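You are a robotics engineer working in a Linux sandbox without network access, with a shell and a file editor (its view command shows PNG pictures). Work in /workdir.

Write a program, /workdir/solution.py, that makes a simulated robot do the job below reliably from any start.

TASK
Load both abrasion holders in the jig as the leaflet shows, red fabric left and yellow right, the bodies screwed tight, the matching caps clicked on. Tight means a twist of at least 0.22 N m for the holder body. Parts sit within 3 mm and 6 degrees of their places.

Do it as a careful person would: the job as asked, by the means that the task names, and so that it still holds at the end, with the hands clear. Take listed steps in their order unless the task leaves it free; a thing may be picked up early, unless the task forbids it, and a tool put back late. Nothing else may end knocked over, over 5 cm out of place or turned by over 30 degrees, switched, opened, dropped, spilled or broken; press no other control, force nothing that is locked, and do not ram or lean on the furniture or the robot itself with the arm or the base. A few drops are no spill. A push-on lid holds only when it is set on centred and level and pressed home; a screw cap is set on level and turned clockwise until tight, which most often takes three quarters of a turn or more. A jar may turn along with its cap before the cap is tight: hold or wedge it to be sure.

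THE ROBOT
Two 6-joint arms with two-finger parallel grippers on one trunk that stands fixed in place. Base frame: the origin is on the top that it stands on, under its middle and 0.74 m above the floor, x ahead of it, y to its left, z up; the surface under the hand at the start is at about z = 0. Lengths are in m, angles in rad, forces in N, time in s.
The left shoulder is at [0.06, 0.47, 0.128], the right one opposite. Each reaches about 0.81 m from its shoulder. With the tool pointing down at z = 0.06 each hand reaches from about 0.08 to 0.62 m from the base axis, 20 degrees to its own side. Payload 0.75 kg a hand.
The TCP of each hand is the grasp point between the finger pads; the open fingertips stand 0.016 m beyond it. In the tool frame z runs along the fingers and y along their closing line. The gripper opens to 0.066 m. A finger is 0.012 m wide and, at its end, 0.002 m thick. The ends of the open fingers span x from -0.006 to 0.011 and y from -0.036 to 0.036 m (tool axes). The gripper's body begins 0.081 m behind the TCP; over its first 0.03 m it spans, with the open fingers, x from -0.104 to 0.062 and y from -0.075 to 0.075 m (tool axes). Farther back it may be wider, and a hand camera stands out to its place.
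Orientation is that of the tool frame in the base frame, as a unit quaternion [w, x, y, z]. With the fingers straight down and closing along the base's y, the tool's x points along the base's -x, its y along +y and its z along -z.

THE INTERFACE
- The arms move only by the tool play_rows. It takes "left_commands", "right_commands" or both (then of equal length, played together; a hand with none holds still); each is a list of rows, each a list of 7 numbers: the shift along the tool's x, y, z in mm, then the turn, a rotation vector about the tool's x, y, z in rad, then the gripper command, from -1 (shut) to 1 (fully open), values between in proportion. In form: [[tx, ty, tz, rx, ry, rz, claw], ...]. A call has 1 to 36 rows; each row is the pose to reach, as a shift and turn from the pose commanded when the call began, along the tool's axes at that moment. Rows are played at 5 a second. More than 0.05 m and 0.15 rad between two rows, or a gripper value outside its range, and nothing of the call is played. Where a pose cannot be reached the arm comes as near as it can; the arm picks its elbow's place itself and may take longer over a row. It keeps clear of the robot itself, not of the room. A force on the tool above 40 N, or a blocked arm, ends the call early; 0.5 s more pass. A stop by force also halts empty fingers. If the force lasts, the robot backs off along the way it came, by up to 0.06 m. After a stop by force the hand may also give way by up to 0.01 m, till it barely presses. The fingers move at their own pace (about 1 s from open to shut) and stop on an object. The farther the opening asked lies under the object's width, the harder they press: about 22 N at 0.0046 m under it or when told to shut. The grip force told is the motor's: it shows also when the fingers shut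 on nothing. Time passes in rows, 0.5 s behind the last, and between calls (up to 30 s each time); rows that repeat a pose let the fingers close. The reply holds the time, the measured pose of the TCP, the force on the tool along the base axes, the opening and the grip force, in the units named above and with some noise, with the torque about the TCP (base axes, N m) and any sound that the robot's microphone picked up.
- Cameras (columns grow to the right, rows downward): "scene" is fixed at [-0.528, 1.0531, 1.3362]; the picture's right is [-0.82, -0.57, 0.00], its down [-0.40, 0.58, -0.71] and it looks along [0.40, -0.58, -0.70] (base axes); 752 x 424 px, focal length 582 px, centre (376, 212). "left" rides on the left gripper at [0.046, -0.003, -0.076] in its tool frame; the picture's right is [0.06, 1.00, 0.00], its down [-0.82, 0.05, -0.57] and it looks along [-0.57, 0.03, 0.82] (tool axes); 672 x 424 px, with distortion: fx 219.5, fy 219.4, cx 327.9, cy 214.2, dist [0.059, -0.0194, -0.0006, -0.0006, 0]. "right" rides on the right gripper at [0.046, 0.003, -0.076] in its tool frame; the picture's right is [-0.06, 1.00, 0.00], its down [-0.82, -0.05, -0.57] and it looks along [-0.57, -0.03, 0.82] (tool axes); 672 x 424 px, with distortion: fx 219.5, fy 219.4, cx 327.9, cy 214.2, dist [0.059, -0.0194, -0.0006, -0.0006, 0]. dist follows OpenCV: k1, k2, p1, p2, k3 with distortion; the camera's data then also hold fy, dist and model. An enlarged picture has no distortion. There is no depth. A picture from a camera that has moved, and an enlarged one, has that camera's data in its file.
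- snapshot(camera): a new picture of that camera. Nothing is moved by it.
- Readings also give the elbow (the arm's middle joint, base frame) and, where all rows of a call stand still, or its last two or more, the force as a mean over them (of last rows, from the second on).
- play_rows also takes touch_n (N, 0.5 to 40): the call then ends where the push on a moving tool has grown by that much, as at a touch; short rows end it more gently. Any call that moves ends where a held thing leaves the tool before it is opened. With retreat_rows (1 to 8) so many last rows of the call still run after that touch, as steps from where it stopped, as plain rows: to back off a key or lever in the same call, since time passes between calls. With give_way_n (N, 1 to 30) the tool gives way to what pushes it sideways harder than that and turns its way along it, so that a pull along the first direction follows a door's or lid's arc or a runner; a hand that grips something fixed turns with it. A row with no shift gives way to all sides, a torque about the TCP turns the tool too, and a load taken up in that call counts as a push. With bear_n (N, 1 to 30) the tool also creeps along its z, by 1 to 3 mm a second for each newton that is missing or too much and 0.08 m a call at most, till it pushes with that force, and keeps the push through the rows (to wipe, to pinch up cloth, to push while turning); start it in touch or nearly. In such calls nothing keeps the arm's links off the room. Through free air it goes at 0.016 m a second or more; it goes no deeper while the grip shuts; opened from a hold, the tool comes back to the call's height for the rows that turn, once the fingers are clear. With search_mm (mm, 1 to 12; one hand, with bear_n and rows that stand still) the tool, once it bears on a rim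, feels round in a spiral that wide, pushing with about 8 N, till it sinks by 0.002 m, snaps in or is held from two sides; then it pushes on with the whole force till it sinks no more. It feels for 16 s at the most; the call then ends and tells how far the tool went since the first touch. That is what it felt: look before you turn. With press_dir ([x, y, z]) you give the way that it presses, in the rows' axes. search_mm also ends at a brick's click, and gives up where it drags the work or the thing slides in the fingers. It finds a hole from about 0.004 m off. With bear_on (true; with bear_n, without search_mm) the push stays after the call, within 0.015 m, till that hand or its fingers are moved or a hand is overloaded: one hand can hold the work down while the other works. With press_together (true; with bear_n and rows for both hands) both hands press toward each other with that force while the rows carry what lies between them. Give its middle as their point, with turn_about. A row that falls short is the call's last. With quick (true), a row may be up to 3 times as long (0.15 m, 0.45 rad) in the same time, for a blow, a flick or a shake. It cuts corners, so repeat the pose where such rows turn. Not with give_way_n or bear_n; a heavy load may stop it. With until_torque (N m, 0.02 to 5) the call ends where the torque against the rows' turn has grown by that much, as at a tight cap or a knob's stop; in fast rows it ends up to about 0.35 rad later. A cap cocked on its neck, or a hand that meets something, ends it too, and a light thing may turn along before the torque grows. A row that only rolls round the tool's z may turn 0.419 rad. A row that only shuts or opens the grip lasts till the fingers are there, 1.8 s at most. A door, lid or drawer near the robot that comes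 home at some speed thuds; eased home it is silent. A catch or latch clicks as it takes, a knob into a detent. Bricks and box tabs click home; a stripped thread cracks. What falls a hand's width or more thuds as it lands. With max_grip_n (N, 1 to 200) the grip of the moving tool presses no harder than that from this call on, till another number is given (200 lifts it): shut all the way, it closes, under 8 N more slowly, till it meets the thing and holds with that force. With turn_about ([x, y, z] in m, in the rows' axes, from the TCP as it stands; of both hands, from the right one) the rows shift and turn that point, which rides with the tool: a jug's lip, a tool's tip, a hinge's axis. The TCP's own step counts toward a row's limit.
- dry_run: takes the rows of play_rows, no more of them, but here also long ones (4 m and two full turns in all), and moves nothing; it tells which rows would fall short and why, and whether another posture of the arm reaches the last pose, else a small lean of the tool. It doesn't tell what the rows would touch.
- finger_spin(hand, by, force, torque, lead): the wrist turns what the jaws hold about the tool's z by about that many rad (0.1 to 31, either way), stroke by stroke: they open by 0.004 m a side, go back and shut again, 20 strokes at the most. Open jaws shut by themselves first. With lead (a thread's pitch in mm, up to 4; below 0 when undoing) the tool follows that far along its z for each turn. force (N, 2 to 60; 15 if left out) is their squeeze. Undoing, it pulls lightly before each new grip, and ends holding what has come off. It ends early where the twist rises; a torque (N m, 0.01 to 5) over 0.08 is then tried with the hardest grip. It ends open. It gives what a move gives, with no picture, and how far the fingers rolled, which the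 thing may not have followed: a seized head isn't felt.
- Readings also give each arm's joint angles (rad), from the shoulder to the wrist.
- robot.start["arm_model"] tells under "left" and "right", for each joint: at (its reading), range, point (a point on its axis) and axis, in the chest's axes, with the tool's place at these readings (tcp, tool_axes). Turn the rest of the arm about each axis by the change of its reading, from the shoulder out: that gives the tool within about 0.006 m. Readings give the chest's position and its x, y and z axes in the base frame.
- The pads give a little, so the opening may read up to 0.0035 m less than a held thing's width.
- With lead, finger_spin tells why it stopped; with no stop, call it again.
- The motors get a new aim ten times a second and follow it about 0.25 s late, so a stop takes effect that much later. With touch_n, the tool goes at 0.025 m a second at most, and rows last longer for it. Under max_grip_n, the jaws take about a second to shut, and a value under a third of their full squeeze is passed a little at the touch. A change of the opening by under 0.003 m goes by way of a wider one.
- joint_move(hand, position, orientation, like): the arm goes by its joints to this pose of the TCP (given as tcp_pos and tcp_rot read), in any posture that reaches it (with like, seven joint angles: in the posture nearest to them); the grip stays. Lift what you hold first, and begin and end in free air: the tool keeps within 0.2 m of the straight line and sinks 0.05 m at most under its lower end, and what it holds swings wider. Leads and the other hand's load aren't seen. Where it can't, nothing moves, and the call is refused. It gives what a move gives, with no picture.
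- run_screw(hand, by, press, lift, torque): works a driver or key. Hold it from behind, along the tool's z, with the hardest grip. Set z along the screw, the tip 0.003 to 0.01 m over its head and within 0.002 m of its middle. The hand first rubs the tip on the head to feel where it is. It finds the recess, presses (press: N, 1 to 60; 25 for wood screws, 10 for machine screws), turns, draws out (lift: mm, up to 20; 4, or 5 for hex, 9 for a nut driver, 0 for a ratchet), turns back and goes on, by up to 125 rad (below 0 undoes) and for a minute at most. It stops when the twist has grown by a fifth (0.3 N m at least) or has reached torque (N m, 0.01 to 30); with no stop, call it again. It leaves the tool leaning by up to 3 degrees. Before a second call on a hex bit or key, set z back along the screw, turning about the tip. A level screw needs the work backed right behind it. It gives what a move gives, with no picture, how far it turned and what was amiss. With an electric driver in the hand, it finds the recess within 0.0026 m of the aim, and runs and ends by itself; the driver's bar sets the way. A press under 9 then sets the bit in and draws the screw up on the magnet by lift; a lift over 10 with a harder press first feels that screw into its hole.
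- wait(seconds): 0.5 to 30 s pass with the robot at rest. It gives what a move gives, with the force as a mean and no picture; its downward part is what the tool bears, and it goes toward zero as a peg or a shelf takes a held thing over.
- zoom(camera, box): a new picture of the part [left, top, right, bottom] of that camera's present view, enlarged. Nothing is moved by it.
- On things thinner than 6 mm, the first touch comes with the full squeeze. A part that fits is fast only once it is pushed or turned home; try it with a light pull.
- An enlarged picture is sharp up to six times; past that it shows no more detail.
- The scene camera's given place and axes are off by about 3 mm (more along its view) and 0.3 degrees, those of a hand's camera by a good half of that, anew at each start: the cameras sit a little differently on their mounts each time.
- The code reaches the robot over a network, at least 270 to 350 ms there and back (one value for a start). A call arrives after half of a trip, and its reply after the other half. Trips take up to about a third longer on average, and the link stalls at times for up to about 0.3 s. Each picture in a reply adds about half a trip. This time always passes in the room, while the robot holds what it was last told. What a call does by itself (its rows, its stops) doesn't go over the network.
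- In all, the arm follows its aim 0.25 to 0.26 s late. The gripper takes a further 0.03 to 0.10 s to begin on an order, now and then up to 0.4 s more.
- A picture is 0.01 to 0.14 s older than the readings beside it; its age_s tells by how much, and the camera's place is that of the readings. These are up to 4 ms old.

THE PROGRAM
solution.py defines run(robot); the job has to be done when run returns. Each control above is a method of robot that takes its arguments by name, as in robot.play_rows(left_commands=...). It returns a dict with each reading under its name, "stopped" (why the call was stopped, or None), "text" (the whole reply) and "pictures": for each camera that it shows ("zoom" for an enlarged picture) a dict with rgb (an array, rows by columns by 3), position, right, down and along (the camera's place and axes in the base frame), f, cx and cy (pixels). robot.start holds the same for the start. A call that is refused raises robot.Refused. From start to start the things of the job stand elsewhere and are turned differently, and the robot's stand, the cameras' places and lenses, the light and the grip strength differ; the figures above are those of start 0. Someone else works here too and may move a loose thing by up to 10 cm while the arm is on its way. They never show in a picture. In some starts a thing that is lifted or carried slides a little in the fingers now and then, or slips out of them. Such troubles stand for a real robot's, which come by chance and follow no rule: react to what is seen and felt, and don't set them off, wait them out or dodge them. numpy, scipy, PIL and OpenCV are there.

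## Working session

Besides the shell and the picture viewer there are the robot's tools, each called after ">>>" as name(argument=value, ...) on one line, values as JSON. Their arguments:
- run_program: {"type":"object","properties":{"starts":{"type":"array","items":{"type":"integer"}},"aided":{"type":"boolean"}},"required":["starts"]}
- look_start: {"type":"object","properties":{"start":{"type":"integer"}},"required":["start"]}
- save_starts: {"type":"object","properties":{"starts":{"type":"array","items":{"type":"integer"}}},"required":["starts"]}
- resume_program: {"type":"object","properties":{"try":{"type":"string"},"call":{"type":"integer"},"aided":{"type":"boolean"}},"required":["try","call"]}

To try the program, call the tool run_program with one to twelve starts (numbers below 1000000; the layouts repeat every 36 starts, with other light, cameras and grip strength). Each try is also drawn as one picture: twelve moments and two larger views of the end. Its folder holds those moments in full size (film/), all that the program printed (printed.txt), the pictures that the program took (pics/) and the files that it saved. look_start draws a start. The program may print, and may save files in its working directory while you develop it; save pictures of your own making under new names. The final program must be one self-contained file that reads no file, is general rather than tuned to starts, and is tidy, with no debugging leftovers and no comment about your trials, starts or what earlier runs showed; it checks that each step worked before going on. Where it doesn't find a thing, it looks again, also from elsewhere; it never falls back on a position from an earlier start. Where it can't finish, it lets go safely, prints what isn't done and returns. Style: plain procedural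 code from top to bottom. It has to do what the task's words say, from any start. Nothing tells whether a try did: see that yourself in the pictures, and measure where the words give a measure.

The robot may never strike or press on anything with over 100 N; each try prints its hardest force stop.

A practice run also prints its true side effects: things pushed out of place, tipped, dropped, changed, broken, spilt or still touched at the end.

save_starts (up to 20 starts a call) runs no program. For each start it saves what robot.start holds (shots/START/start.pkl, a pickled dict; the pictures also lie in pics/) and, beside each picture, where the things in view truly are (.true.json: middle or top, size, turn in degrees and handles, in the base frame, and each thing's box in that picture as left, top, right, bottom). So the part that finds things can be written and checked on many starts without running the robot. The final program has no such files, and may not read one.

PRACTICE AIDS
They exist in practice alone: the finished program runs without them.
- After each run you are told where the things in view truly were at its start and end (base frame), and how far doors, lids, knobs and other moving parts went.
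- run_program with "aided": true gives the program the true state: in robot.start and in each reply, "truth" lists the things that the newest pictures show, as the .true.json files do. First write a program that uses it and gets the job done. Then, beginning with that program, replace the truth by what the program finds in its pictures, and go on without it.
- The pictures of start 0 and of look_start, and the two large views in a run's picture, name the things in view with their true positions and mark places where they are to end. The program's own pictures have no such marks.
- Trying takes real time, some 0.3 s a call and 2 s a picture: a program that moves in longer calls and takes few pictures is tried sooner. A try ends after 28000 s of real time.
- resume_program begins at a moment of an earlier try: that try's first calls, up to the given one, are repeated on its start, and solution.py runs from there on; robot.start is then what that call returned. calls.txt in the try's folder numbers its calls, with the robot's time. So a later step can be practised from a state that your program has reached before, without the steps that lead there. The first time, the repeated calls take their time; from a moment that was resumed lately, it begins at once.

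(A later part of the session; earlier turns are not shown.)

```bash
cd /workdir/dev; cat p3a.py
```

```text
# ---------------------------------------------------------------- keeping clear

CRUISE = 0.05                   # fingertips and loads cross the table at least this high, over any loose part
# Distances from the fingertips at which the gripper is cut into slices: fingers, body, wrist.
SLICES = np.array([0, 3, 6, 10, 15, 21, 28, 36, 46, 58, 72, 88, 110, 135, 170, 260]) / 1000


def posts(job, without=None):
    """Everything that stands on the table as upright cylinders: rows of x, y, radius and top."""
    rows = [[*trunk(job), 0.06, 0.04], [*(trunk(job) - [0.01, 0]), 0.035, 0.6]]
    for hand in job.hands:
        rows += [[*shoulder(hand), r, top] for r, top in ((0.105, 0.02), (0.07, 0.09), (0.05, 0.15))]
    for y in np.linspace(-0.085, 0.085, 18):
        rows += [[*(job.jig[:2] + [x, y]), 0.01, 0.0123] for x in (-0.04, -0.017, 0.006, 0.03)]
    rows += [[*(job.jig[:2] + [0, y]), 0.014, 0.007] for y in (-0.106, 0.106)]
    rows += [[*(job.jig[:2] + [RACK, y]), 0.02, RACK_TOP] for y in np.linspace(-0.17, 0.17, 30)]
    rows += [[*(job.jig[:2] + [RACK, y]), PEDESTAL_RADIUS, PEDESTAL_TOP] for y in PEDESTALS]
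    rows += [[*(job.jig[:2] + [RACK, y]), 0.012, 0.026] for y in SOCKETS]
    if job.leaflet is not None:
        face = leaflet_points(job.leaflet, *np.meshgrid(np.linspace(-1, 1, 28), np.linspace(0, 1, 12)))
        rows += [[x + 0.007, y, 0.011, z + 0.012] for x, y, z in face.reshape(-1, 3)]
    for part in job.parts:
        if part.place != "hand" and part is not without:
            slant = np.hypot(*part.R[:2, 2])
            for r, up in tiers(part):
                for along in np.linspace(up, 0, 1 + int(up * slant / 0.005)):
                    x, y, z = part.p + part.R[:, 2] * along
                    rows.append([x, y, r, z + r * slant])
    return np.array(rows)


def corners(part):
    return np.concatenate(part_shapes([part]))


def in_world(held, p, R):
    return placed(held.kind, p + R @ held.p, R @ held.R)


def clearance(obstacles, p, R, opening, held=None, shut=0.0):
    """Least distance of the gripper, and of what it holds, from the posts and the table.

    The fingers take up the room between the openings shut and opening.
    """
    low, high = SLICES[:-1, None], SLICES[1:, None]
    fingers, body = high < 0.09, high < 0.18
    back = np.where(fingers, np.minimum(0.002 + 0.45 * high, 0.04), np.where(body, 0.104, 0.05))
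    front = np.where(fingers, np.minimum(0.011 + 0.3 * high, 0.04), np.where(body, 0.065, 0.05))
    outer = np.where(fingers, np.minimum(opening / 2 + 0.003 + 0.42 * high, 0.075), np.where(body, 0.075, 0.05))
    strips = (front + back) * np.linspace(0, 1, 5) - back
    x = np.stack([strips[:, :-1], strips[:, 1:]] * 2)
    behind = np.stack([low, low, high, high]) - TIP
    cos, sin = np.cos(leaning(R)), np.sin(leaning(R))
    along, level = x * cos + behind * sin, p[2] + (behind * cos - x * sin).min(0)
    obstacles = obstacles[(np.abs(obstacles[:, :2] - p[:2]).max(1) < 0.3) | (obstacles[:, 3] > 0.5)]
    u, v = ((obstacles[:, :2] - p[:2]) @ downward(heading(R))[:2, :2]).T[..., None, None]
    aside = np.hypot(np.clip(u, along.min(0), along.max(0)) - u, np.clip(abs(v), fingers * shut / 2, outer) - abs(v))
    gap = min(np.maximum(aside - obstacles[:, 2, None, None], level - obstacles[:, 3, None, None]).min(), level[6:].min())
    if held is not None:
        load, r, length = in_world(held, p, R), radius(held.kind), height(held.kind)
        slant = np.hypot(*load.R[:2, 2])
        axis = load.p + load.R[:, 2] * np.linspace(0, length, 2 + int(length * slant / 0.01))[:, None]
        aside = np.linalg.norm(obstacles[:, None, :2] - axis[:, :2], axis=2) - obstacles[:, 2:3] - r - 0.005
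        gap = min(gap, np.maximum(aside, axis[:, 2] - r * slant - obstacles[:, 3:]).min())
    return gap


def cruising_level(hand):
    return CRUISE + max(TIP, corners(hand.held)[:, 2].max() if hand.load else 0)


def straightening(hand, p, R):
    """Poses from a leaning one to that with the fingers down, while the wrist stays over its place."""
    steps = [downward(heading(R), leaning(R) * share) for share in np.linspace(1, 0, int(abs(leaning(R)) / 0.12) + 2)]
    return [(p + hand.wrist_length * (axes[:, 2] - R[:, 2]) * [1, 1, 0], axes) for axes in steps]


def plan_route(job, hand, p, R):
    """Poses that lead over the obstacles to above p, as low as is safe, or None. The tool leans only at the ends."""
    start, axes = aimed_pose(hand)
    first, last = unwrapped(hand, start, axes), unwrapped(hand, p, R)
    obstacles, held = posts(job), hand.held if hand.load else None
    setting_out, arriving = straightening(hand, start, axes), straightening(hand, p, R)
    hubs = [np.array([x, y * hand.side, 0]) for x, y in ((0.27, 0.25), (0.2, 0.15), (0.33, 0.38), (0.2, 0.3), (0.3, 0.1))]
    detours = [[(hub, first + (last - first) * share)] for share in (0.5, 0, 1) for hub in hubs]
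    summit = np.r_[start[:2], np.clip(ceiling(hand, start, axes), start[2], 0.27)]
    at_start, best = min(clearance(obstacles, summit, axes, hand.opening, held), 0.006), (-0.015, None)
    for via in [[]] + detours:
        bends = [(setting_out[-1][0], first), *via, (arriving[-1][0], last)]
        crossing = [(a + (b - a) * s, u + (v - u) * s) for (a, u), (b, v) in zip(bends, bends[1:])
                    for s in np.linspace(0, 1, int(max(np.linalg.norm((b - a)[:2]) / 0.027, abs(v - u) / 0.125)) + 2)]
        if not all(can_stand(hand, at * [1, 1, 0], downward(u)) and abs(u - bearing(hand, at)) < 2.9 for at, u in crossing[1:]):
            continue
        stations = setting_out[:-1] + [(at, downward(u)) for at, u in crossing] + arriving[-2::-1]
        # The margin grows with the distance from either end; it may be given up only where it is wide.
        margins = np.array([min(at_start + 0.3 * np.linalg.norm((at - start)[:2]),
                                0.006 + 0.3 * np.linalg.norm((at - p)[:2]), 0.022) for at, _ in stations])
        for level in np.arange(max(min(start[2], p[2]), cruising_level(hand)), 0.28, 0.01):
            route = [(np.r_[at[:2], min(level, ceiling(hand, at, axes) + 0.003)], axes) for at, axes in stations]
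            gaps = np.array([clearance(obstacles, *station, hand.opening, held) for station in route])
            spare = (gaps - margins).min()
            if spare >= 0:
                return route
            if spare > best[0] + 0.001 and gaps.min() > min(at_start, 0) - 0.003:
                best = (spare, route)
    note('   tight route', best[0] * 1000)  #dbg
    return best[1]


def travel(job, hand, p, R, exact=True):
    """Rise, cross over the obstacles and come down to p."""
    make_way(job, hand)
    anchor(hand)
    route, hand.glimpses = plan_route(job, hand, p, R), []
    if route is None:
        raise Trouble(f"the {hand.name} arm finds no free way")
    poses = [aimed_pose(hand)]
    for i, (at, axes) in enumerate(route):
        # What is higher than the route at either end sinks to it, or rises from it, on a slope.
        high = max(poses[0][0][2] - 0.015 * i, p[2] - 0.015 * (len(route) - 1 - i))
        at = np.r_[at[:2], max(at[2], min(high, ceiling(hand, at, axes)))]
        poses += line(hand, *poses[-1], at, axes, 0.018 if i == 0 else 0.04)
    poses += line(hand, *poses[-1], p + UP * 0.008 * (poses[-1][0][2] > p[2] + 0.008), R, 0.025)
    aims = aims_for(hand, poses[1:])
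    maybe_drop(job, hand, aims)  #dbg
    if exact:
        settle(hand, p, R, 0.003, 3, lead=aims)
    else:
        drive(hand, aims + aims[-1:] * 2)


def park(job, hand):
    hand.trim, job.working = np.zeros(3), hand
    travel(job, hand, np.array([0.27, 0.42 * hand.side, 0.17]), downward(-0.3 * hand.side), exact=False)
    job.working = None


def make_way(job, hand):
    """Only one arm at a time is over the middle of the table."""
    if job.working is not None and job.working is not hand:
        park(job, job.working)
    job.working = hand


# ---------------------------------------------------------------- calibrating and searching

def find_jig(job):
    for x, y in ((0.27, 0.1), (0.2, 0.18), (0.33, 0.2)):
        for hand in job.hands:
            move(hand, np.array([x, y * hand.side, 0.22]), downward(0), 0.04)
            job.jig = spot_jig(look(hand))
            if job.jig is not None:
                job.working = hand
                return
            move(hand, np.array([0.27, 0.42 * hand.side, 0.2]), downward(0), 0.04)
    raise Trouble("the jig was not found")


def calibrate(job, hand):
    """Look at the jig from several poses and fit the arm's calibration to what is seen."""
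    make_way(job, hand)
    mounted, views = False, []
    for x, y, z, yaw in ((0, 0.09, 0.15, 0), (0, 0.07, 0.075, 0), (0, 0.05, 0.075, -1.4), (-0.02, 0.14, 0.12, -1.3),
                         (0, 0.12, 0.22, 0.3), (-0.06, 0.08, 0.12, -0.6), (0, 0.1, 0.12, 0.6), (0, 0.16, 0.18, -1.0)):
        p = job.jig + [x, y * hand.side, z]
        while p[2] > ceiling(hand, p) - 0.02:
            p[1] += 0.01 * hand.side
        move(hand, p, downward(yaw * hand.side), 0.04)
        view = look(hand)
        mounted = mounted or calibrate_mount(hand, view)
        view.p, view.R = camera_pose(hand, view.q)
        seen = fit_jig(view, job.jig, (8, 5, 3, 2), np.array([0.01] * 3 + [0.03] * 3)) if len(hand.views) > 1 else None
        seen = seen or rough_jig_fit(view, job.jig)
        views.append(view)
        if seen is not None:
            hand.views.append(seen)
            recalibrate(hand)
        if mounted and len(hand.views) >= 5:
            break
    if len(hand.views) < 3:
        raise Trouble(f"the {hand.name} camera does not make out the jig")
    for view in views:
        (view.p, view.R), view.tool = camera_pose(hand, view.q), true_pose(hand, view.q)
    return [views[0], views[-1]]


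def survey_views(job, hand, places):
    views = []
    hand.trim, hand.opening = np.zeros(3), 0.0
    for x, y, z, yaw in places:
        p = np.array([x, y * hand.side, z])
        p[2] = min(z, ceiling(hand, p) - 0.005)
        R = downward(yaw * hand.side)
        make_way(job, hand)
        if job.leaflet is None:
            move(hand, p, R, 0.04)
        elif plan_route(job, hand, p, R):
            travel(job, hand, p, R, exact=False)
        else:
            continue
        views.append(look(hand))
    return views


# Poses (x, y, z, heading) from which the left camera searches its half of the table; the right one mirrors them.
SURVEYS = ([(0.08, 0.22, 0.27, 0), (0.2, 0.24, 0.27, -0.6), (0.3, 0.28, 0.27, 0), (0.43, 0.28, 0.27, 0)],
           [(0.36, 0.1, 0.2, -0.8), (0.2, 0.08, 0.2, -1.5), (0.1, 0.25, 0.2, -1.6), (0.22, 0.36, 0.2, 1.2),
            (0.36, 0.36, 0.2, 1.0), (0.42, 0.25, 0.22, -1.0)])


def survey(job, views=()):
    """Find all parts that are not in the jig yet, looking from more places if some are missing."""
    views, found, searched = list(views), [], 0
    before = [part for part in job.parts if part.place not in ("jig", "unchecked", "loose")]
    known = [part for part in job.parts if part.place in ("jig", "unchecked", "loose")]
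    wanted = without([name for holder in job.holders for name in holder.names], known)
    for places in SURVEYS:
        for hand in sorted(job.hands, key=lambda hand: hand is not job.working):
            views += survey_views(job, hand, places)
        if job.leaflet is None:
            job.leaflet = find_leaflet(views, job.jig)
        job.parts = known + rack_parts(job, views, wanted)
        loose = without(wanted, job.parts[len(known):])
        for view in views[searched:]:
            found += sightings(job, view, set(loose) & set(LOOKS), view.p, 0.06 + 1.05 * view.p[2])
        searched = len(views)
        job.parts += tally(found, loose)
        note('survey', len(job.parts), [(p.name, *(p.p[:2] * 1000).astype(int).tolist(), round(float(getattr(p, 'votes', 0)), 1)) for p in job.parts if p.place == 'mat'])  #dbg
        missing = without(wanted, job.parts[len(known):])
        if not missing:
            break
    for part in job.parts[len(known):]:
        moves = [np.linalg.norm(old.p - part.p) for old in before if old.name == part.name and old.place != "lost"]
        fell = any(old.name == part.name and old.place == "lost" for old in before)
        if part.place == "mat" and fell and min(moves, default=1.0) > 0.01:
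            look_into(job, part, part)
    for name in missing:
        search_table(job, views, name, before)


def without(names, parts):
    names = list(names)
    for part in parts:
        if part.name in names:
            names.remove(part.name)
    return names


def search_table(job, views, name, before):
    """Search the views for a part that neither stands on the mat nor lies in the rack, first where one has gone."""
    part = placed(LOOKS[name][0] if name in LOOKS else name, np.zeros(3))
    part.name, part.place = name, "lost"
    gone = [old.p for old in before if old.name == name
            and all(np.linalg.norm(old.p - new.p) > 0.01 for new in job.parts if new.name == name)]
    tiles = [np.array([x, y, 0.0]) for x in (0.06, 0.26, 0.46) for y in np.linspace(-0.5, 0.5, 6)]
    for middle in gone + sorted(tiles, key=lambda tile: np.linalg.norm(tile - (gone + [job.jig])[0])):
        nearest = sorted(views, key=lambda view: np.linalg.norm((view.p + 0.25 * view.p[2] * view.R[:, 2] - middle)[:2]))
        seen = spot_part(job, nearest[:3], part, posts(job), middle, 0.11)
        if seen and seen.score > 0.35 and look_into(job, part, seen):
            job.parts.append(part)
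            return


def views_of(job, spot, level, size=None):
    """Pictures of a spot from three sides, from this level or as low as is safe; enlarged if its size is given."""
    hand = min(job.hands, key=lambda hand: max(np.linalg.norm(spot[:2] - shoulder(hand)), 0.48) - 0.02 * (hand is job.working))
    make_way(job, hand)
    views, obstacles = [], posts(job)
    for aside in (-1.1, 0.0, 1.1):
        R = downward(bearing(hand, spot) + aside)
        places = (np.r_[(spot + R[:, 0] * back)[:2], z] for back in np.arange(0.02 if size else 0.0, 0.25, 0.015)
                  for z in level + np.array([0, -1, 1, -2, 2, -3, 3, 4, 5]) * 0.015 if z > CRUISE + TIP + 0.01)
        p = next((p for p in places if can_stand(hand, p + UP * 0.005, R) and clearance(obstacles, p, R, OPEN) > 0.02), None)
        hand.trim, hand.opening = np.zeros(3), OPEN
        if p is not None and plan_route(job, hand, p, R):
            travel(job, hand, p, R, exact=False)
            view = look_at_jig(job, hand)
            views.append(look_closely(hand, spot, size) if size else view)
    LOG.append(dict(kind='find', views=[v.index for v in views], spot=spot, size=size, job=pickle.dumps(SimpleNamespace(jig=job.jig, parts=job.parts, obstacles=obstacles))))  #dbg
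    return views


def look_into(job, part, seen):
    """Look closely at what may be the part; if it is, take over its pose. Returns whether it is."""
    part.p, part.R = seen.p, seen.R
    middle = centre(seen)
    views = views_of(job, middle, middle[2] + 0.06, 0.012 + max(radius(part.kind), height(part.kind) / 2))
    seen = spot_part(job, views, part, posts(job, part), middle, 0.012) if views else None
    if seen is None or seen.score < 0.3:
        return False
    if is_wrong_way_round(views, seen) if part.kind == "cap" else part.kind in TWO_SIDED and seen.R[2, 2] < 0:
        seen = flipped(seen)
    part.p, part.R, part.place = seen.p, seen.R, "loose"
    if part.name in LOOKS and part.R[2, 2] > 0.995 and part.p[2] < 0.003 and is_on_mat(job, part.p, radius(part.kind)):
        part.p[2], part.R, part.place = 0.0, turn(UP * np.arctan2(part.R[1, 0], part.R[0, 0])), "mat"
    note('found', part.name, part.place, centre(part) * 1000, part.R[:, 2], [(t['centre'], t['tilt']) for t in getattr(job.hands[0].robot, 'truth', []) if part.kind in t['name'] and np.hypot(*(np.array(t['centre'][:2]) - part.p[:2])) < 0.15])  #dbg
    return True


def find_again(job, part):
    """Search for a part round where it was last. Returns whether it was found."""
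    middle = centre(part)
    views = views_of(job, middle, 0.15)
    seen = spot_part(job, views, part, posts(job, part), middle, 0.12) if views else None
    return seen is not None and seen.score > 0.3 and look_into(job, part, seen)


def look_at_jig(job, hand):
    """A picture whose pose, and with it the arm's, is set right by the jig if that is near."""
    view = look(hand)
    if np.linalg.norm((view.tool[0] - job.jig)[:2]) < 0.2:
        covered = cover(view, part_shapes([part for part in job.parts if part.place not in ("hand", "lost")] + view.load))
        seen = fit_jig(view, job.jig, (4, 2, 2), np.array([0.001] * 3 + [0.003] * 3), covered=covered)
        if seen is not None:
            tip = view.tool[0] + view.tool[1][:, 2] * TIP
            change = seen.p + seen.R @ view.R.T @ (tip - view.p) - tip
            hand.trim = hand.trim + change
            view.p, view.tool = view.p + change, pose(hand)
            note('   trim', hand.trim * 1000)  #dbg
    return view


def check_surroundings(job, view, middle):
    """Make sure that nothing has been put down near middle since the table was searched."""
    on_mat = [part for part in job.parts if part.place == "mat"]
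    names = [part.name for part in on_mat]
    for seen in tally(sightings(job, view, set(names), middle, 0.12), names):
        if seen.score > 0.6 and all(np.linalg.norm((seen.p - part.p)[:2]) > 0.012 + 0.5 * radius(part.kind)
                                    for part in job.parts):
            note('   surprise', view.index, seen.name, seen.p * 1000, seen.score)  #dbg
            raise Moved(f"a {seen.name} has been moved")
```

```bash
cd /workdir/dev; sed -n 1,420p p3b.py
```

```text
# ---------------------------------------------------------------- gripping and setting down

# How each kind is held: fingertips above its foot, width there, opening to go round it, place along the tool's x.
GRIPS = {kind: SimpleNamespace(tips=tips, width=width, opening=opening, x=x) for kind, (tips, width, opening, x) in {
    "nut": (0.01, 0.0436, 0.06, 0.004),
    "fabric": (-0.0012, 0.038, 0.054, 0.0045),
    "foam": (-0.0004, 0.038, 0.054, 0.0045),
    "insert": (0.0095, 0.012, 0.028, 0.004),
    "body": (0.005, 0.052, 0.066, 0.001),
    "spindle": (0.0575, 0.01, 0.034, 0.003),
    "weight": (0.006, 0.052, 0.066, 0.003),
    "cap": (0.003, 0.018, 0.034, 0.004),
}.items()}
DISCS = ("fabric", "foam")
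UPPER = ("spindle", "weight", "cap")        # these go in high enough for the tool to lean as it likes
HEADINGS = np.arange(-18, 18) * np.pi / 18
LEANS = (0, 0.3, -0.35, 0.55, -0.6, 0.8)    # of the tool when it grips, the more awkward the later


def tilt(part):
    return np.arccos(np.clip(part.R[2, 2], -1, 1))


def top(part):
    return corners(part)[:, 2].max()


def in_tool(part, p, R):
    return placed(part.kind, (part.p - p) @ R, R.T @ part.R)


def load_pose(hand):
    return in_world(hand.held, *pose(hand))


def upright_lean(held):
    """The tool's lean at which a held part stands upright."""
    return np.arctan2(-held.R[0, 2], -held.R[2, 2])


def grip_pose(part, R, along=None):
    """Where the tool with these axes takes a part; one that lies on its side, that far from its foot."""
    grip, axis = GRIPS[part.kind], part.R[:, 2]
    askew = upright_lean(in_tool(part, part.p, R))
    if along is not None:
        return part.p + axis * along - R @ [grip.x, 0, TIP - 0.0045 * np.cos(leaning(R)) ** 2], R
    if abs(askew) < 0.21:
        return part.p + axis * grip.tips - R @ [grip.x, 0, TIP], R
    return part.p + axis * (grip.tips + 0.002 * abs(askew)) - R @ [grip.x + 0.004 * np.sign(askew), 0, TIP], R


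def places_on_side(kind):
    """How far from its foot a part can be gripped when it lies on its side, the best place first."""
    if kind == "spindle":
        return 0.069, 0.083, 0.035, 0.023, 0.011
    return [max(0.62 * height(kind), GRIPS[kind].tips + 0.004) if kind != "body" else 0.008]


def grip_poses(part, leans):
    """The poses of the tool in which it can take a part.

    One that is tilted much is taken across its tilt; one that stands on its head, so that it can be laid on its side.
    """
    if tilt(part) < 0.3:
        along_part = axes_toward(part.R[:, 2] if tilt(part) > 0.04 else UP)
        return [grip_pose(part, along_part @ downward(yaw, lean)) for yaw in HEADINGS for lean in leans]
    if tilt(part) > 2.8 and part.kind in UPPER:
        return [grip_pose(flipped(part), downward(yaw, lean)) for yaw in HEADINGS for lean in leans if abs(lean) > 0.55]
    toward = np.arctan2(part.R[1, 2], part.R[0, 2])
    if part.kind in DISCS:
        return [grip_pose(part, downward(yaw), 0) for yaw in (toward, toward + np.pi)]
    if tilt(part) < 0.75:
        return [grip_pose(part, downward(toward, -tilt(part))), grip_pose(part, downward(toward + np.pi, tilt(part)))]
    return [grip_pose(part, downward(yaw, lean), along) for along in places_on_side(part.kind)
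            for yaw in (toward, toward + np.pi) for lean in leans]


def hover_level(part):
    """The height from which the open hand looks at a part."""
    return max(top(part) + 0.012, CRUISE) + TIP


def best_pose(hand, poses, level, obstacles, kind, preferred, shunned=()):
    """Of these poses, each approached from level, the one with most room and near the preferred heading; or None."""
    plans = []
    for p, R in poses:
        if can_stand(hand, np.r_[p[:2], level], R):
            room = min(clearance(obstacles, p, R, GRIPS[kind].opening, None, GRIPS[kind].width), room_at_base(hand, p, R))
            if abs(leaning(R)) > 0.1:
                at, axes = straightening(hand, p, R)[-1]
                at = np.r_[at[:2], min(ceiling(hand, at), 0.25)]
                room = min(room, clearance(obstacles, at, axes, GRIPS[kind].opening) - 0.01, room_at_base(hand, at, axes))
            yaw = unwrapped(hand, p, R)
            merit = (min(room, 0.012) - 0.002 * abs(yaw - preferred) - 0.006 * abs(leaning(R))
                     - 0.005 * sum(abs(wrap(yaw - other)) < 0.5 for other in shunned))
            plans.append(SimpleNamespace(hand=hand, p=p, R=R, yaw=yaw, room=room, merit=merit))
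    return max(plans, key=lambda plan: plan.merit, default=None)


def plan_grip(hand, part, obstacles, leans=(0,), shunned=()):
    preferred = np.arctan2(part.R[1, 2], part.R[0, 2]) if tilt(part) > 0.75 else bearing(hand, part.p)
    return best_pose(hand, grip_poses(part, leans), hover_level(part), obstacles, part.kind, preferred, shunned)


def choose_grip(job, part, takers):
    """The best grip of either hand, rather a taker's, or None. The tool leans only where it has to."""
    for leans in (LEANS[:1], LEANS[:4], LEANS):
        plans = [plan_grip(hand, part, posts(job, part), leans, job.failed_headings) for hand in job.hands]
        plans = [plan for plan in plans if plan and plan.room > -0.005]
        if any(plan.room > 0.003 for plan in plans):
            break
    bonus = 0.02 if part.kind == "spindle" else 0.008
    return max(plans, default=None, key=lambda plan: plan.merit + bonus * any(plan.hand is hand for hand in takers)
               + 0.01 * min(ceiling(plan.hand, plan.p, plan.R), 0.2))


def locate(job, view, part):
    """Find where exactly a part is, from close above it. Returns how far that is from where it was thought to be."""
    if part.place == "loose":
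        others = [other for other in job.parts if other.place == "jig"]
        seen = fit_part([view], part, np.array([0.003, 0.003, 0.0007, 0.03, 0.03, 0.03]), 0.003, others)
    elif part.place == "mat":
        seen = fit_standing(view, part, 0.009)
    elif part.kind == "spindle":
        seen = fit_part([view], part, np.array([0.001, 0.001, 0, 0.02, 0.02, 0]), 0.003, floor=0.03)
    else:
        discs = [disc for disc in discs_on_rack([view], part.name, part.pedestal) if disc.score > 0.25]
        fits = [(fit_on_rack(view, disc), disc.score) for disc in discs or [part]]
        seen = max(fits, key=lambda fit: fit[0].support + fit[1])[0]
        note('   discs', [(round(float(s), 2), round(float(tilt(d)), 2), round(float(d.support), 2)) for d, s in fits])  #dbg
    note('   seen', view.index, part.name, seen.support, (seen.p - part.p) * 1000, seen.R[:, 2])  #dbg
    seen.name = part.name
    if seen.support < 0.45 or part.place == "mat" and not has_its_texture(view, seen):
        part.place = "lost" if part.place == "loose" else part.place
        raise Moved(f"the {part.name} is not where it was")
    shift = np.linalg.norm(seen.p - part.p) + 0.03 * np.linalg.norm(seen.R[:, 2] - part.R[:, 2])
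    part.p, part.R = seen.p, seen.R
    return shift


def holds(hand, kind):
    return -0.0038 < hand.width - GRIPS[kind].width < 0.0015


def check_grip(hand, kind):
    if not holds(hand, kind):
        raise Trouble(f"the {hand.name} hand does not hold the {kind}")


def close_round(hand, part, goal, R):
    """Lower the open fingers round a part and shut them; a little higher up if they meet a wider step of it."""
    deeper = 0.0015 if part.kind in DISCS and part.place == "mat" else 0.0
    part.place = "lost"
    if goal[2] < top(part) + TIP:
        settle(hand, np.r_[goal[:2], top(part) + TIP + 0.008], R, 0.002, 3)
    for higher in (0.0, 0.0013):
        if higher:
            set_opening(hand, GRIPS[part.kind].opening)
        settle(hand, goal + UP * 0.006, R, 0.0012, 4)
        move(hand, goal + UP * (higher - deeper), R, 0.008)
        note('   lower', (pose(hand)[0] - goal) * 1000)  #dbg
        if pose(hand)[0][2] > goal[2] + 0.003 + higher:
            raise Trouble(f"the fingers do not get round the {part.name}")
        set_opening(hand, 0.0)
        note('   gripped', part.name, hand.width * 1000, hand.reply[hand.name + '_grip_force'], (pose(hand)[0] - goal) * 1000)  #dbg
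        if hand.width < GRIPS[part.kind].width + 0.0015:
            break
    check_grip(hand, part.kind)


def pick(job, part, takers):
    """Look at a part from above, grip it and lift it. Returns the hand that holds it."""
    for _ in range(3):
        plan = choose_grip(job, part, takers)
        if plan is None:
            part.place = "lost" if part.place == "loose" else part.place
            raise Trouble(f"the {part.name} cannot be gripped as it lies")
        hand = plan.hand
        note('pick', hand.name, part.name, part.p * 1000, 'yaw', plan.yaw, leaning(plan.R), 'room', plan.room * 1000, 't', hand.robot.t)  #dbg
        hand.trim, hand.opening = np.zeros(3), GRIPS[part.kind].opening
        job.failed_headings.append(plan.yaw)
        travel(job, hand, np.r_[plan.p[:2], hover_level(part)], plan.R)
        job.failed_headings.pop()
        view = look_at_jig(job, hand)
        if locate(job, view, part) < 0.007:
            break
    if job.wary:
        check_surroundings(job, view, part.p)
    goal, R = max(grip_poses(part, LEANS),
                  key=lambda option: np.trace(option[1].T @ plan.R) - np.linalg.norm(option[0] - plan.p))
    job.failed_headings.append(plan.yaw)
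    close_round(hand, part, goal, R)
    held = in_tool(part, *pose(hand))
    held.p[1], held.R = 0, turn(np.cross(held.R[:, 2], unit(held.R[:, 2] * [1, 0, 1]))) @ held.R
    hand.load, hand.held, hand.gripped, part.place = part, held, held, "hand"
    move(hand, goal + UP * (0.032 if part.kind == "spindle" else 0.025), R, 0.008)
    check_grip(hand, part.kind)
    job.failed_headings = []
    return hand


def fit_load(views, gripped):
    """Fit a held part, in the tool's frame, as it was gripped or as slid and turned between the pads."""
    kind, pivot = gripped.kind, UP * TIP

    def fit(start, spread, search):
        seen = fit_part(views, start, np.array(spread), search, axes=np.eye(3)[:, [0, 2, 1]], pivot=pivot)
        swing = seen.R[:, 2] - gripped.R[:, 2]
        seen.shift = np.linalg.norm(seen.p - gripped.p + swing * ((pivot - gripped.p) @ gripped.R[:, 2]))
        seen.merit = (seen.support - 0.3) * min(seen.edges / usual, 1) - 6 * seen.shift - 0.3 * np.linalg.norm(swing)
        return seen

    def best(fits):
        return max(fits, key=lambda seen: seen.merit)

    def moved(shift, angle):
        about = turn([0, angle, 0])
        return placed(kind, pivot + about @ (gripped.p - pivot) + [shift, 0, 0], about @ gripped.R)

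    usual = len(edge_matches(views, gripped, (), -1.0)) + 1
    swings = (0, -0.04, 0.04, -0.08, 0.08) if kind == "spindle" else (0,)
    close = best(fit(moved(0, angle), [0.0015, 0.0006, 0.0006, 0.01, 0.01, 0.02], 0.003) for angle in swings)
    if close.support > 0.72:
        return close
    sinking = 0.0006 if kind in DISCS else 0.005
    starts = [(angle, shift) for angle in np.linspace(-0.3, 0.3, 13 if kind == "spindle" else 5) for shift in (0, -0.007, 0.007)]
    slid = best(fit(moved(shift, angle), [0.008, sinking, 0.0006, 0.01, 0.01, 0.08], 0.008)
                for angle, shift in starts)
    ray = unit(centre(slid) - views[0].p)
    slid = best(fit(placed(kind, slid.p + ray * depth, slid.R), [0.001, 0.0008, 0.0005, 0.01, 0.01, 0.04], 0.001)
                for depth in ((0,) if kind in DISCS else (0, -0.003, 0.003, -0.006, 0.006)))
    note('   slid?', close.support, slid.support, close.merit, slid.merit, (centre(slid) - centre(gripped)) * 1000, upright_lean(slid) - upright_lean(gripped))  #dbg
    return slid if slid.merit > close.merit + 0.05 else close


def glimpse(hand):
    """An enlarged picture of the held part, with the camera's pose in the tool's frame."""
    kind = hand.held.kind
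    view = look_closely(hand, centre(load_pose(hand)), np.hypot(radius(kind), height(kind) / 3))
    p, R = view.tool
    view.p, view.R, view.tool = (view.p - p) @ R, R.T @ view.R, (np.zeros(3), np.eye(3))
    return view


def measure_load(hand):
    """Find how the part sits in the fingers. Returns whether it shows there.

    It is seen from two heights, so that edges behind it are not taken for its own.
    """
    check_grip(hand, hand.held.kind)
    if not hand.glimpses:
        hand.glimpses.append(glimpse(hand))
        rise(hand, pose(hand)[0][2] + 0.015)
    hand.glimpses[2:] = []
    hand.glimpses.append(glimpse(hand))
    seen = fit_load(hand.glimpses, hand.gripped)
    latest = edge_matches(hand.glimpses[-1:], seen, (), -1.0)
    note('   held', hand.glimpses[-1].index, seen.kind, seen.support, np.mean(latest), (centre(seen) - centre(hand.gripped)) * 1000, upright_lean(seen))  #dbg
    LOG[hand.glimpses[-1].index].update(held=seen, gripped=hand.gripped, tool=pose(hand))  #dbg
    if len(hand.glimpses) > 2 and sum(latest) < 0.7 * seen.support * len(latest):
        hand.glimpses = []
        return measure_load(hand)
    if seen.support > 0.4:
        hand.held = placed(seen.kind, seen.p, seen.R)
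        hand.gripped = hand.held if seen.shift > 0.003 else hand.gripped
    return seen.support > 0.4


def let_go(hand, place):
    """Open the fingers and rise clear of the part."""
    part, at = hand.load, load_pose(hand)
    part.p, part.R, part.place, hand.load = at.p, at.R, place, None
    set_opening(hand, GRIPS[part.kind].opening)
    rise(hand, hover_level(part) + 0.004)


def rise(hand, level):
    p, R = aimed_pose(hand)
    move(hand, np.r_[p[:2], max(min(level, ceiling(hand, p, R) + 0.01), p[2])], R, 0.012)


def stays_lying(held):
    return held.kind in UPPER and abs(upright_lean(held)) > 0.9


def resting_pose(held, spot, yaw):
    """The tool's pose that puts a held part on the mat, as upright as it can be got. Discs fall flat by themselves."""
    lean = upright_lean(held) - np.copysign(np.pi / 2, upright_lean(held)) * stays_lying(held)
    R = downward(yaw, 0 if held.kind in DISCS else np.clip(lean, -0.35, 0.8))
    lowest = (np.r_[corners(held), TIP_CORNERS] @ R[2]).min()
    return np.r_[(spot - R @ centre(held))[:2], -lowest], R


def plan_stopover(job, giver, takers, obstacles):
    """A free spot on the mat where the giver can put its part and a taker can grip it again among these obstacles."""
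    held, now, best = giver.held, posts(job), None
    headings = [0.0 if upright_lean(held) > 0 else np.pi] if stays_lying(held) else HEADINGS
    spots = [np.array([x, y, 0.0]) for x in np.arange(0.08, 0.36, 0.0125) for y in np.arange(-0.275, 0.276, 0.0125)]
    size = max(radius(held.kind), height(held.kind) / 2)
    gaps = [(np.linalg.norm(obstacles[:, :2] - spot[:2], axis=1) - obstacles[:, 2]).min() - size for spot in spots]
    for taker in takers:
        usable = [(min(gap, 0.035) - 0.03 * np.linalg.norm(spot - job.jig), spot) for gap, spot in zip(gaps, spots)
                  if gap > 0.006 and min(ceiling(giver, spot), ceiling(taker, spot)) > CRUISE + 0.035]
        for _, spot in sorted(usable, key=lambda entry: -entry[0])[:120:3]:
            poses = [resting_pose(held, spot, yaw) for yaw in headings]
            there = in_world(held, *poses[0]) if stays_lying(held) else placed(held.kind, spot)
            give = best_pose(giver, poses, cruising_level(giver), now, held.kind, bearing(giver, spot))
            take = plan_grip(taker, there, obstacles)
            if give and take and (best is None or min(give.merit, take.merit) > best.merit + 0.001):
                best = SimpleNamespace(spot=spot, yaw=give.yaw, merit=min(give.merit, take.merit),
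                                       room=min(give.room, take.room))
            if best and best.merit > 0.009:
                return best
    if best is None or best.room < -0.002:
        raise Trouble(f"there is no free spot for the {giver.load.name}")
    return best


def set_down(job, hand, takers, obstacles):
    """Put the held part on the mat where one of the takers gets at it."""
    part, stopover = hand.load, plan_stopover(job, hand, takers, obstacles)
    note('set down', hand.name, part.name, stopover.spot * 1000, 'yaw', stopover.yaw, 'room', stopover.room * 1000, 't', hand.robot.t)  #dbg
    p, R = resting_pose(hand.held, stopover.spot, stopover.yaw)
    travel(job, hand, np.r_[p[:2], cruising_level(hand)], R)
    view = look_at_jig(job, hand)
    if job.wary:
        check_surroundings(job, view, stopover.spot)
    shows = holds(hand, part.kind) and measure_load(hand)
    p, R = resting_pose(hand.held, stopover.spot, stopover.yaw)
    settle(hand, p + UP * 0.008, R, 0.002, 3)
    move(hand, p - UP * 0.0025, R, 0.006)
    note('   down', (pose(hand)[0] - p) * 1000)  #dbg
    stands = shows and part.kind != "spindle" and tilt(load_pose(hand)) < (0.9 if part.kind in DISCS else 0.2)
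    let_go(hand, "mat" if stands else "lost")
    if stands:
        part.p[2], part.R = 0.0, np.eye(3)


# ---------------------------------------------------------------- building a holder

COLLAR = 0.022                  # top of a nut in its pocket
SLANT = 0.45                    # the fabric goes in aslant: if it caught on the collar, it would jam in the nut's hole
# Height of each kind's foot when it is set in, and when it meets the rim or tip that it has to pass on the way there.
SEATS = {"nut": (0.008, 0.0123), "fabric": (0.0105, 0.029), "foam": (0.0125, COLLAR), "insert": (0.0162, COLLAR),
         "body": (0.021, 0.0345), "spindle": (0.038, 0.0575), "weight": (0.092, 0.13), "cap": (0.12, 0.13)}
BODY_TIGHT = 0.0165             # the body's foot when it is screwed home
TIGHT = 0.45                    # N m read, with the wrist's friction, when the body's twist is well above what is asked


def tool_for(held, foot, yaw):
    """The tool's pose that has a held part's foot there: upright, a fabric aslant, a nut with its flats as the pocket's."""
    lean = upright_lean(held) if abs(upright_lean(held)) > 0.02 else 0
    if held.kind == "fabric":
        lean += SLANT
    if held.kind == "nut":
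        axes = downward(yaw, lean) @ held.R
        yaw -= wrap(np.arctan2(axes[1, 0], axes[0, 0]), np.pi / 3)
    R = downward(yaw, lean)
    return foot - R @ held.p, R


def is_fit_to_set_in(held):
    if held.kind == "spindle" and (UP * TIP - held.p) @ held.R[:, 2] < 0.042:
        return False
    return -0.6 < upright_lean(held) < 1.8 if held.kind in UPPER else abs(upright_lean(held)) < 0.15


def plan_seating(hand, holder, held, obstacles, aside=0.0):
    """How this hand best sets a part, held like that, into the holder; None if it cannot."""
    seat, entry = SEATS[held.kind]
    foot = np.r_[holder.axis, entry if held.kind in DISCS else seat]
    obstacles = obstacles[(np.linalg.norm(obstacles[:, :2] - holder.axis, axis=1) > 0.015) & (obstacles[:, 3] > 0.02)]
    poses = [tool_for(held, foot, yaw) for yaw in (HEADINGS if upright_lean(held) < 0.6 else [bearing(hand, foot)])]
    plan = best_pose(hand, poses, poses[0][0][2] - foot[2] + entry + 0.016, obstacles, held.kind, -0.8 * holder.side + aside)
    return plan if plan and plan.room > 0 and is_fit_to_set_in(held) else None


def usual_hold(kind, lying=False):
    part = placed(kind, np.zeros(3), axes_toward([1, 0, 0] if lying else UP))
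    return in_tool(part, *grip_pose(part, downward(0), places_on_side(kind)[0] if lying else None))


def drag_free(job, disc):
    """Drag a disc that cannot be gripped down its slope, off whatever it leans on. Returns whether it had to be."""
    grip = choose_grip(job, disc, [])
    if grip is not None and grip.room > -0.004:
        return False
    middle, downhill = centre(disc), unit(disc.R[:, 2] * [1, 1, 0])
    poses = [(middle + UP * (COLLAR + TIP), downward(yaw)) for yaw in HEADINGS]
    plans = [best_pose(hand, poses, hover_level(disc), posts(job, disc), "insert", bearing(hand, middle))
             for hand in job.hands]
    plan = max(filter(None, plans), key=lambda plan: plan.merit + 0.01 * (plan.hand is job.working), default=None)
    disc.place = "lost"
    if plan is None or plan.room < 0:
        raise Trouble(f"the {disc.name} cannot be got at")
    note('drag', disc.name, middle * 1000, downhill, 't', plan.hand.robot.t)  #dbg
    travel(job, plan.hand, np.r_[middle[:2], hover_level(disc)], plan.R)
    look_at_jig(job, plan.hand)
    press_on(plan.hand, [middle, np.r_[middle[:2], corners(disc)[:, 2].min() + 0.002] + downhill * 0.025])
    disc.p = disc.p + downhill * 0.025
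    return True


def fetch(job, holder, part):
    """Get the part into a hand that can set it in, by way of the mat if need be. Returns that hand and its heading."""
    for _ in range(5):
        if part.place == "lost" and not find_again(job, part):
            raise Trouble(f"the {part.name} is lost")
        if part.place == "loose" and part.kind in DISCS and drag_free(job, part):
            continue
        hold = usual_hold(part.kind, part.kind in UPPER and tilt(part) > 1.0)
        takers = [hand for hand in job.hands if plan_seating(hand, holder, hold, posts(job, part))]
        if not takers:
            raise Trouble(f"no hand gets the {part.name} into the jig")
        hand = pick(job, part, takers)
        plan = plan_seating(hand, holder, hand.held, posts(job))
        if plan:
            return hand, plan.yaw
```

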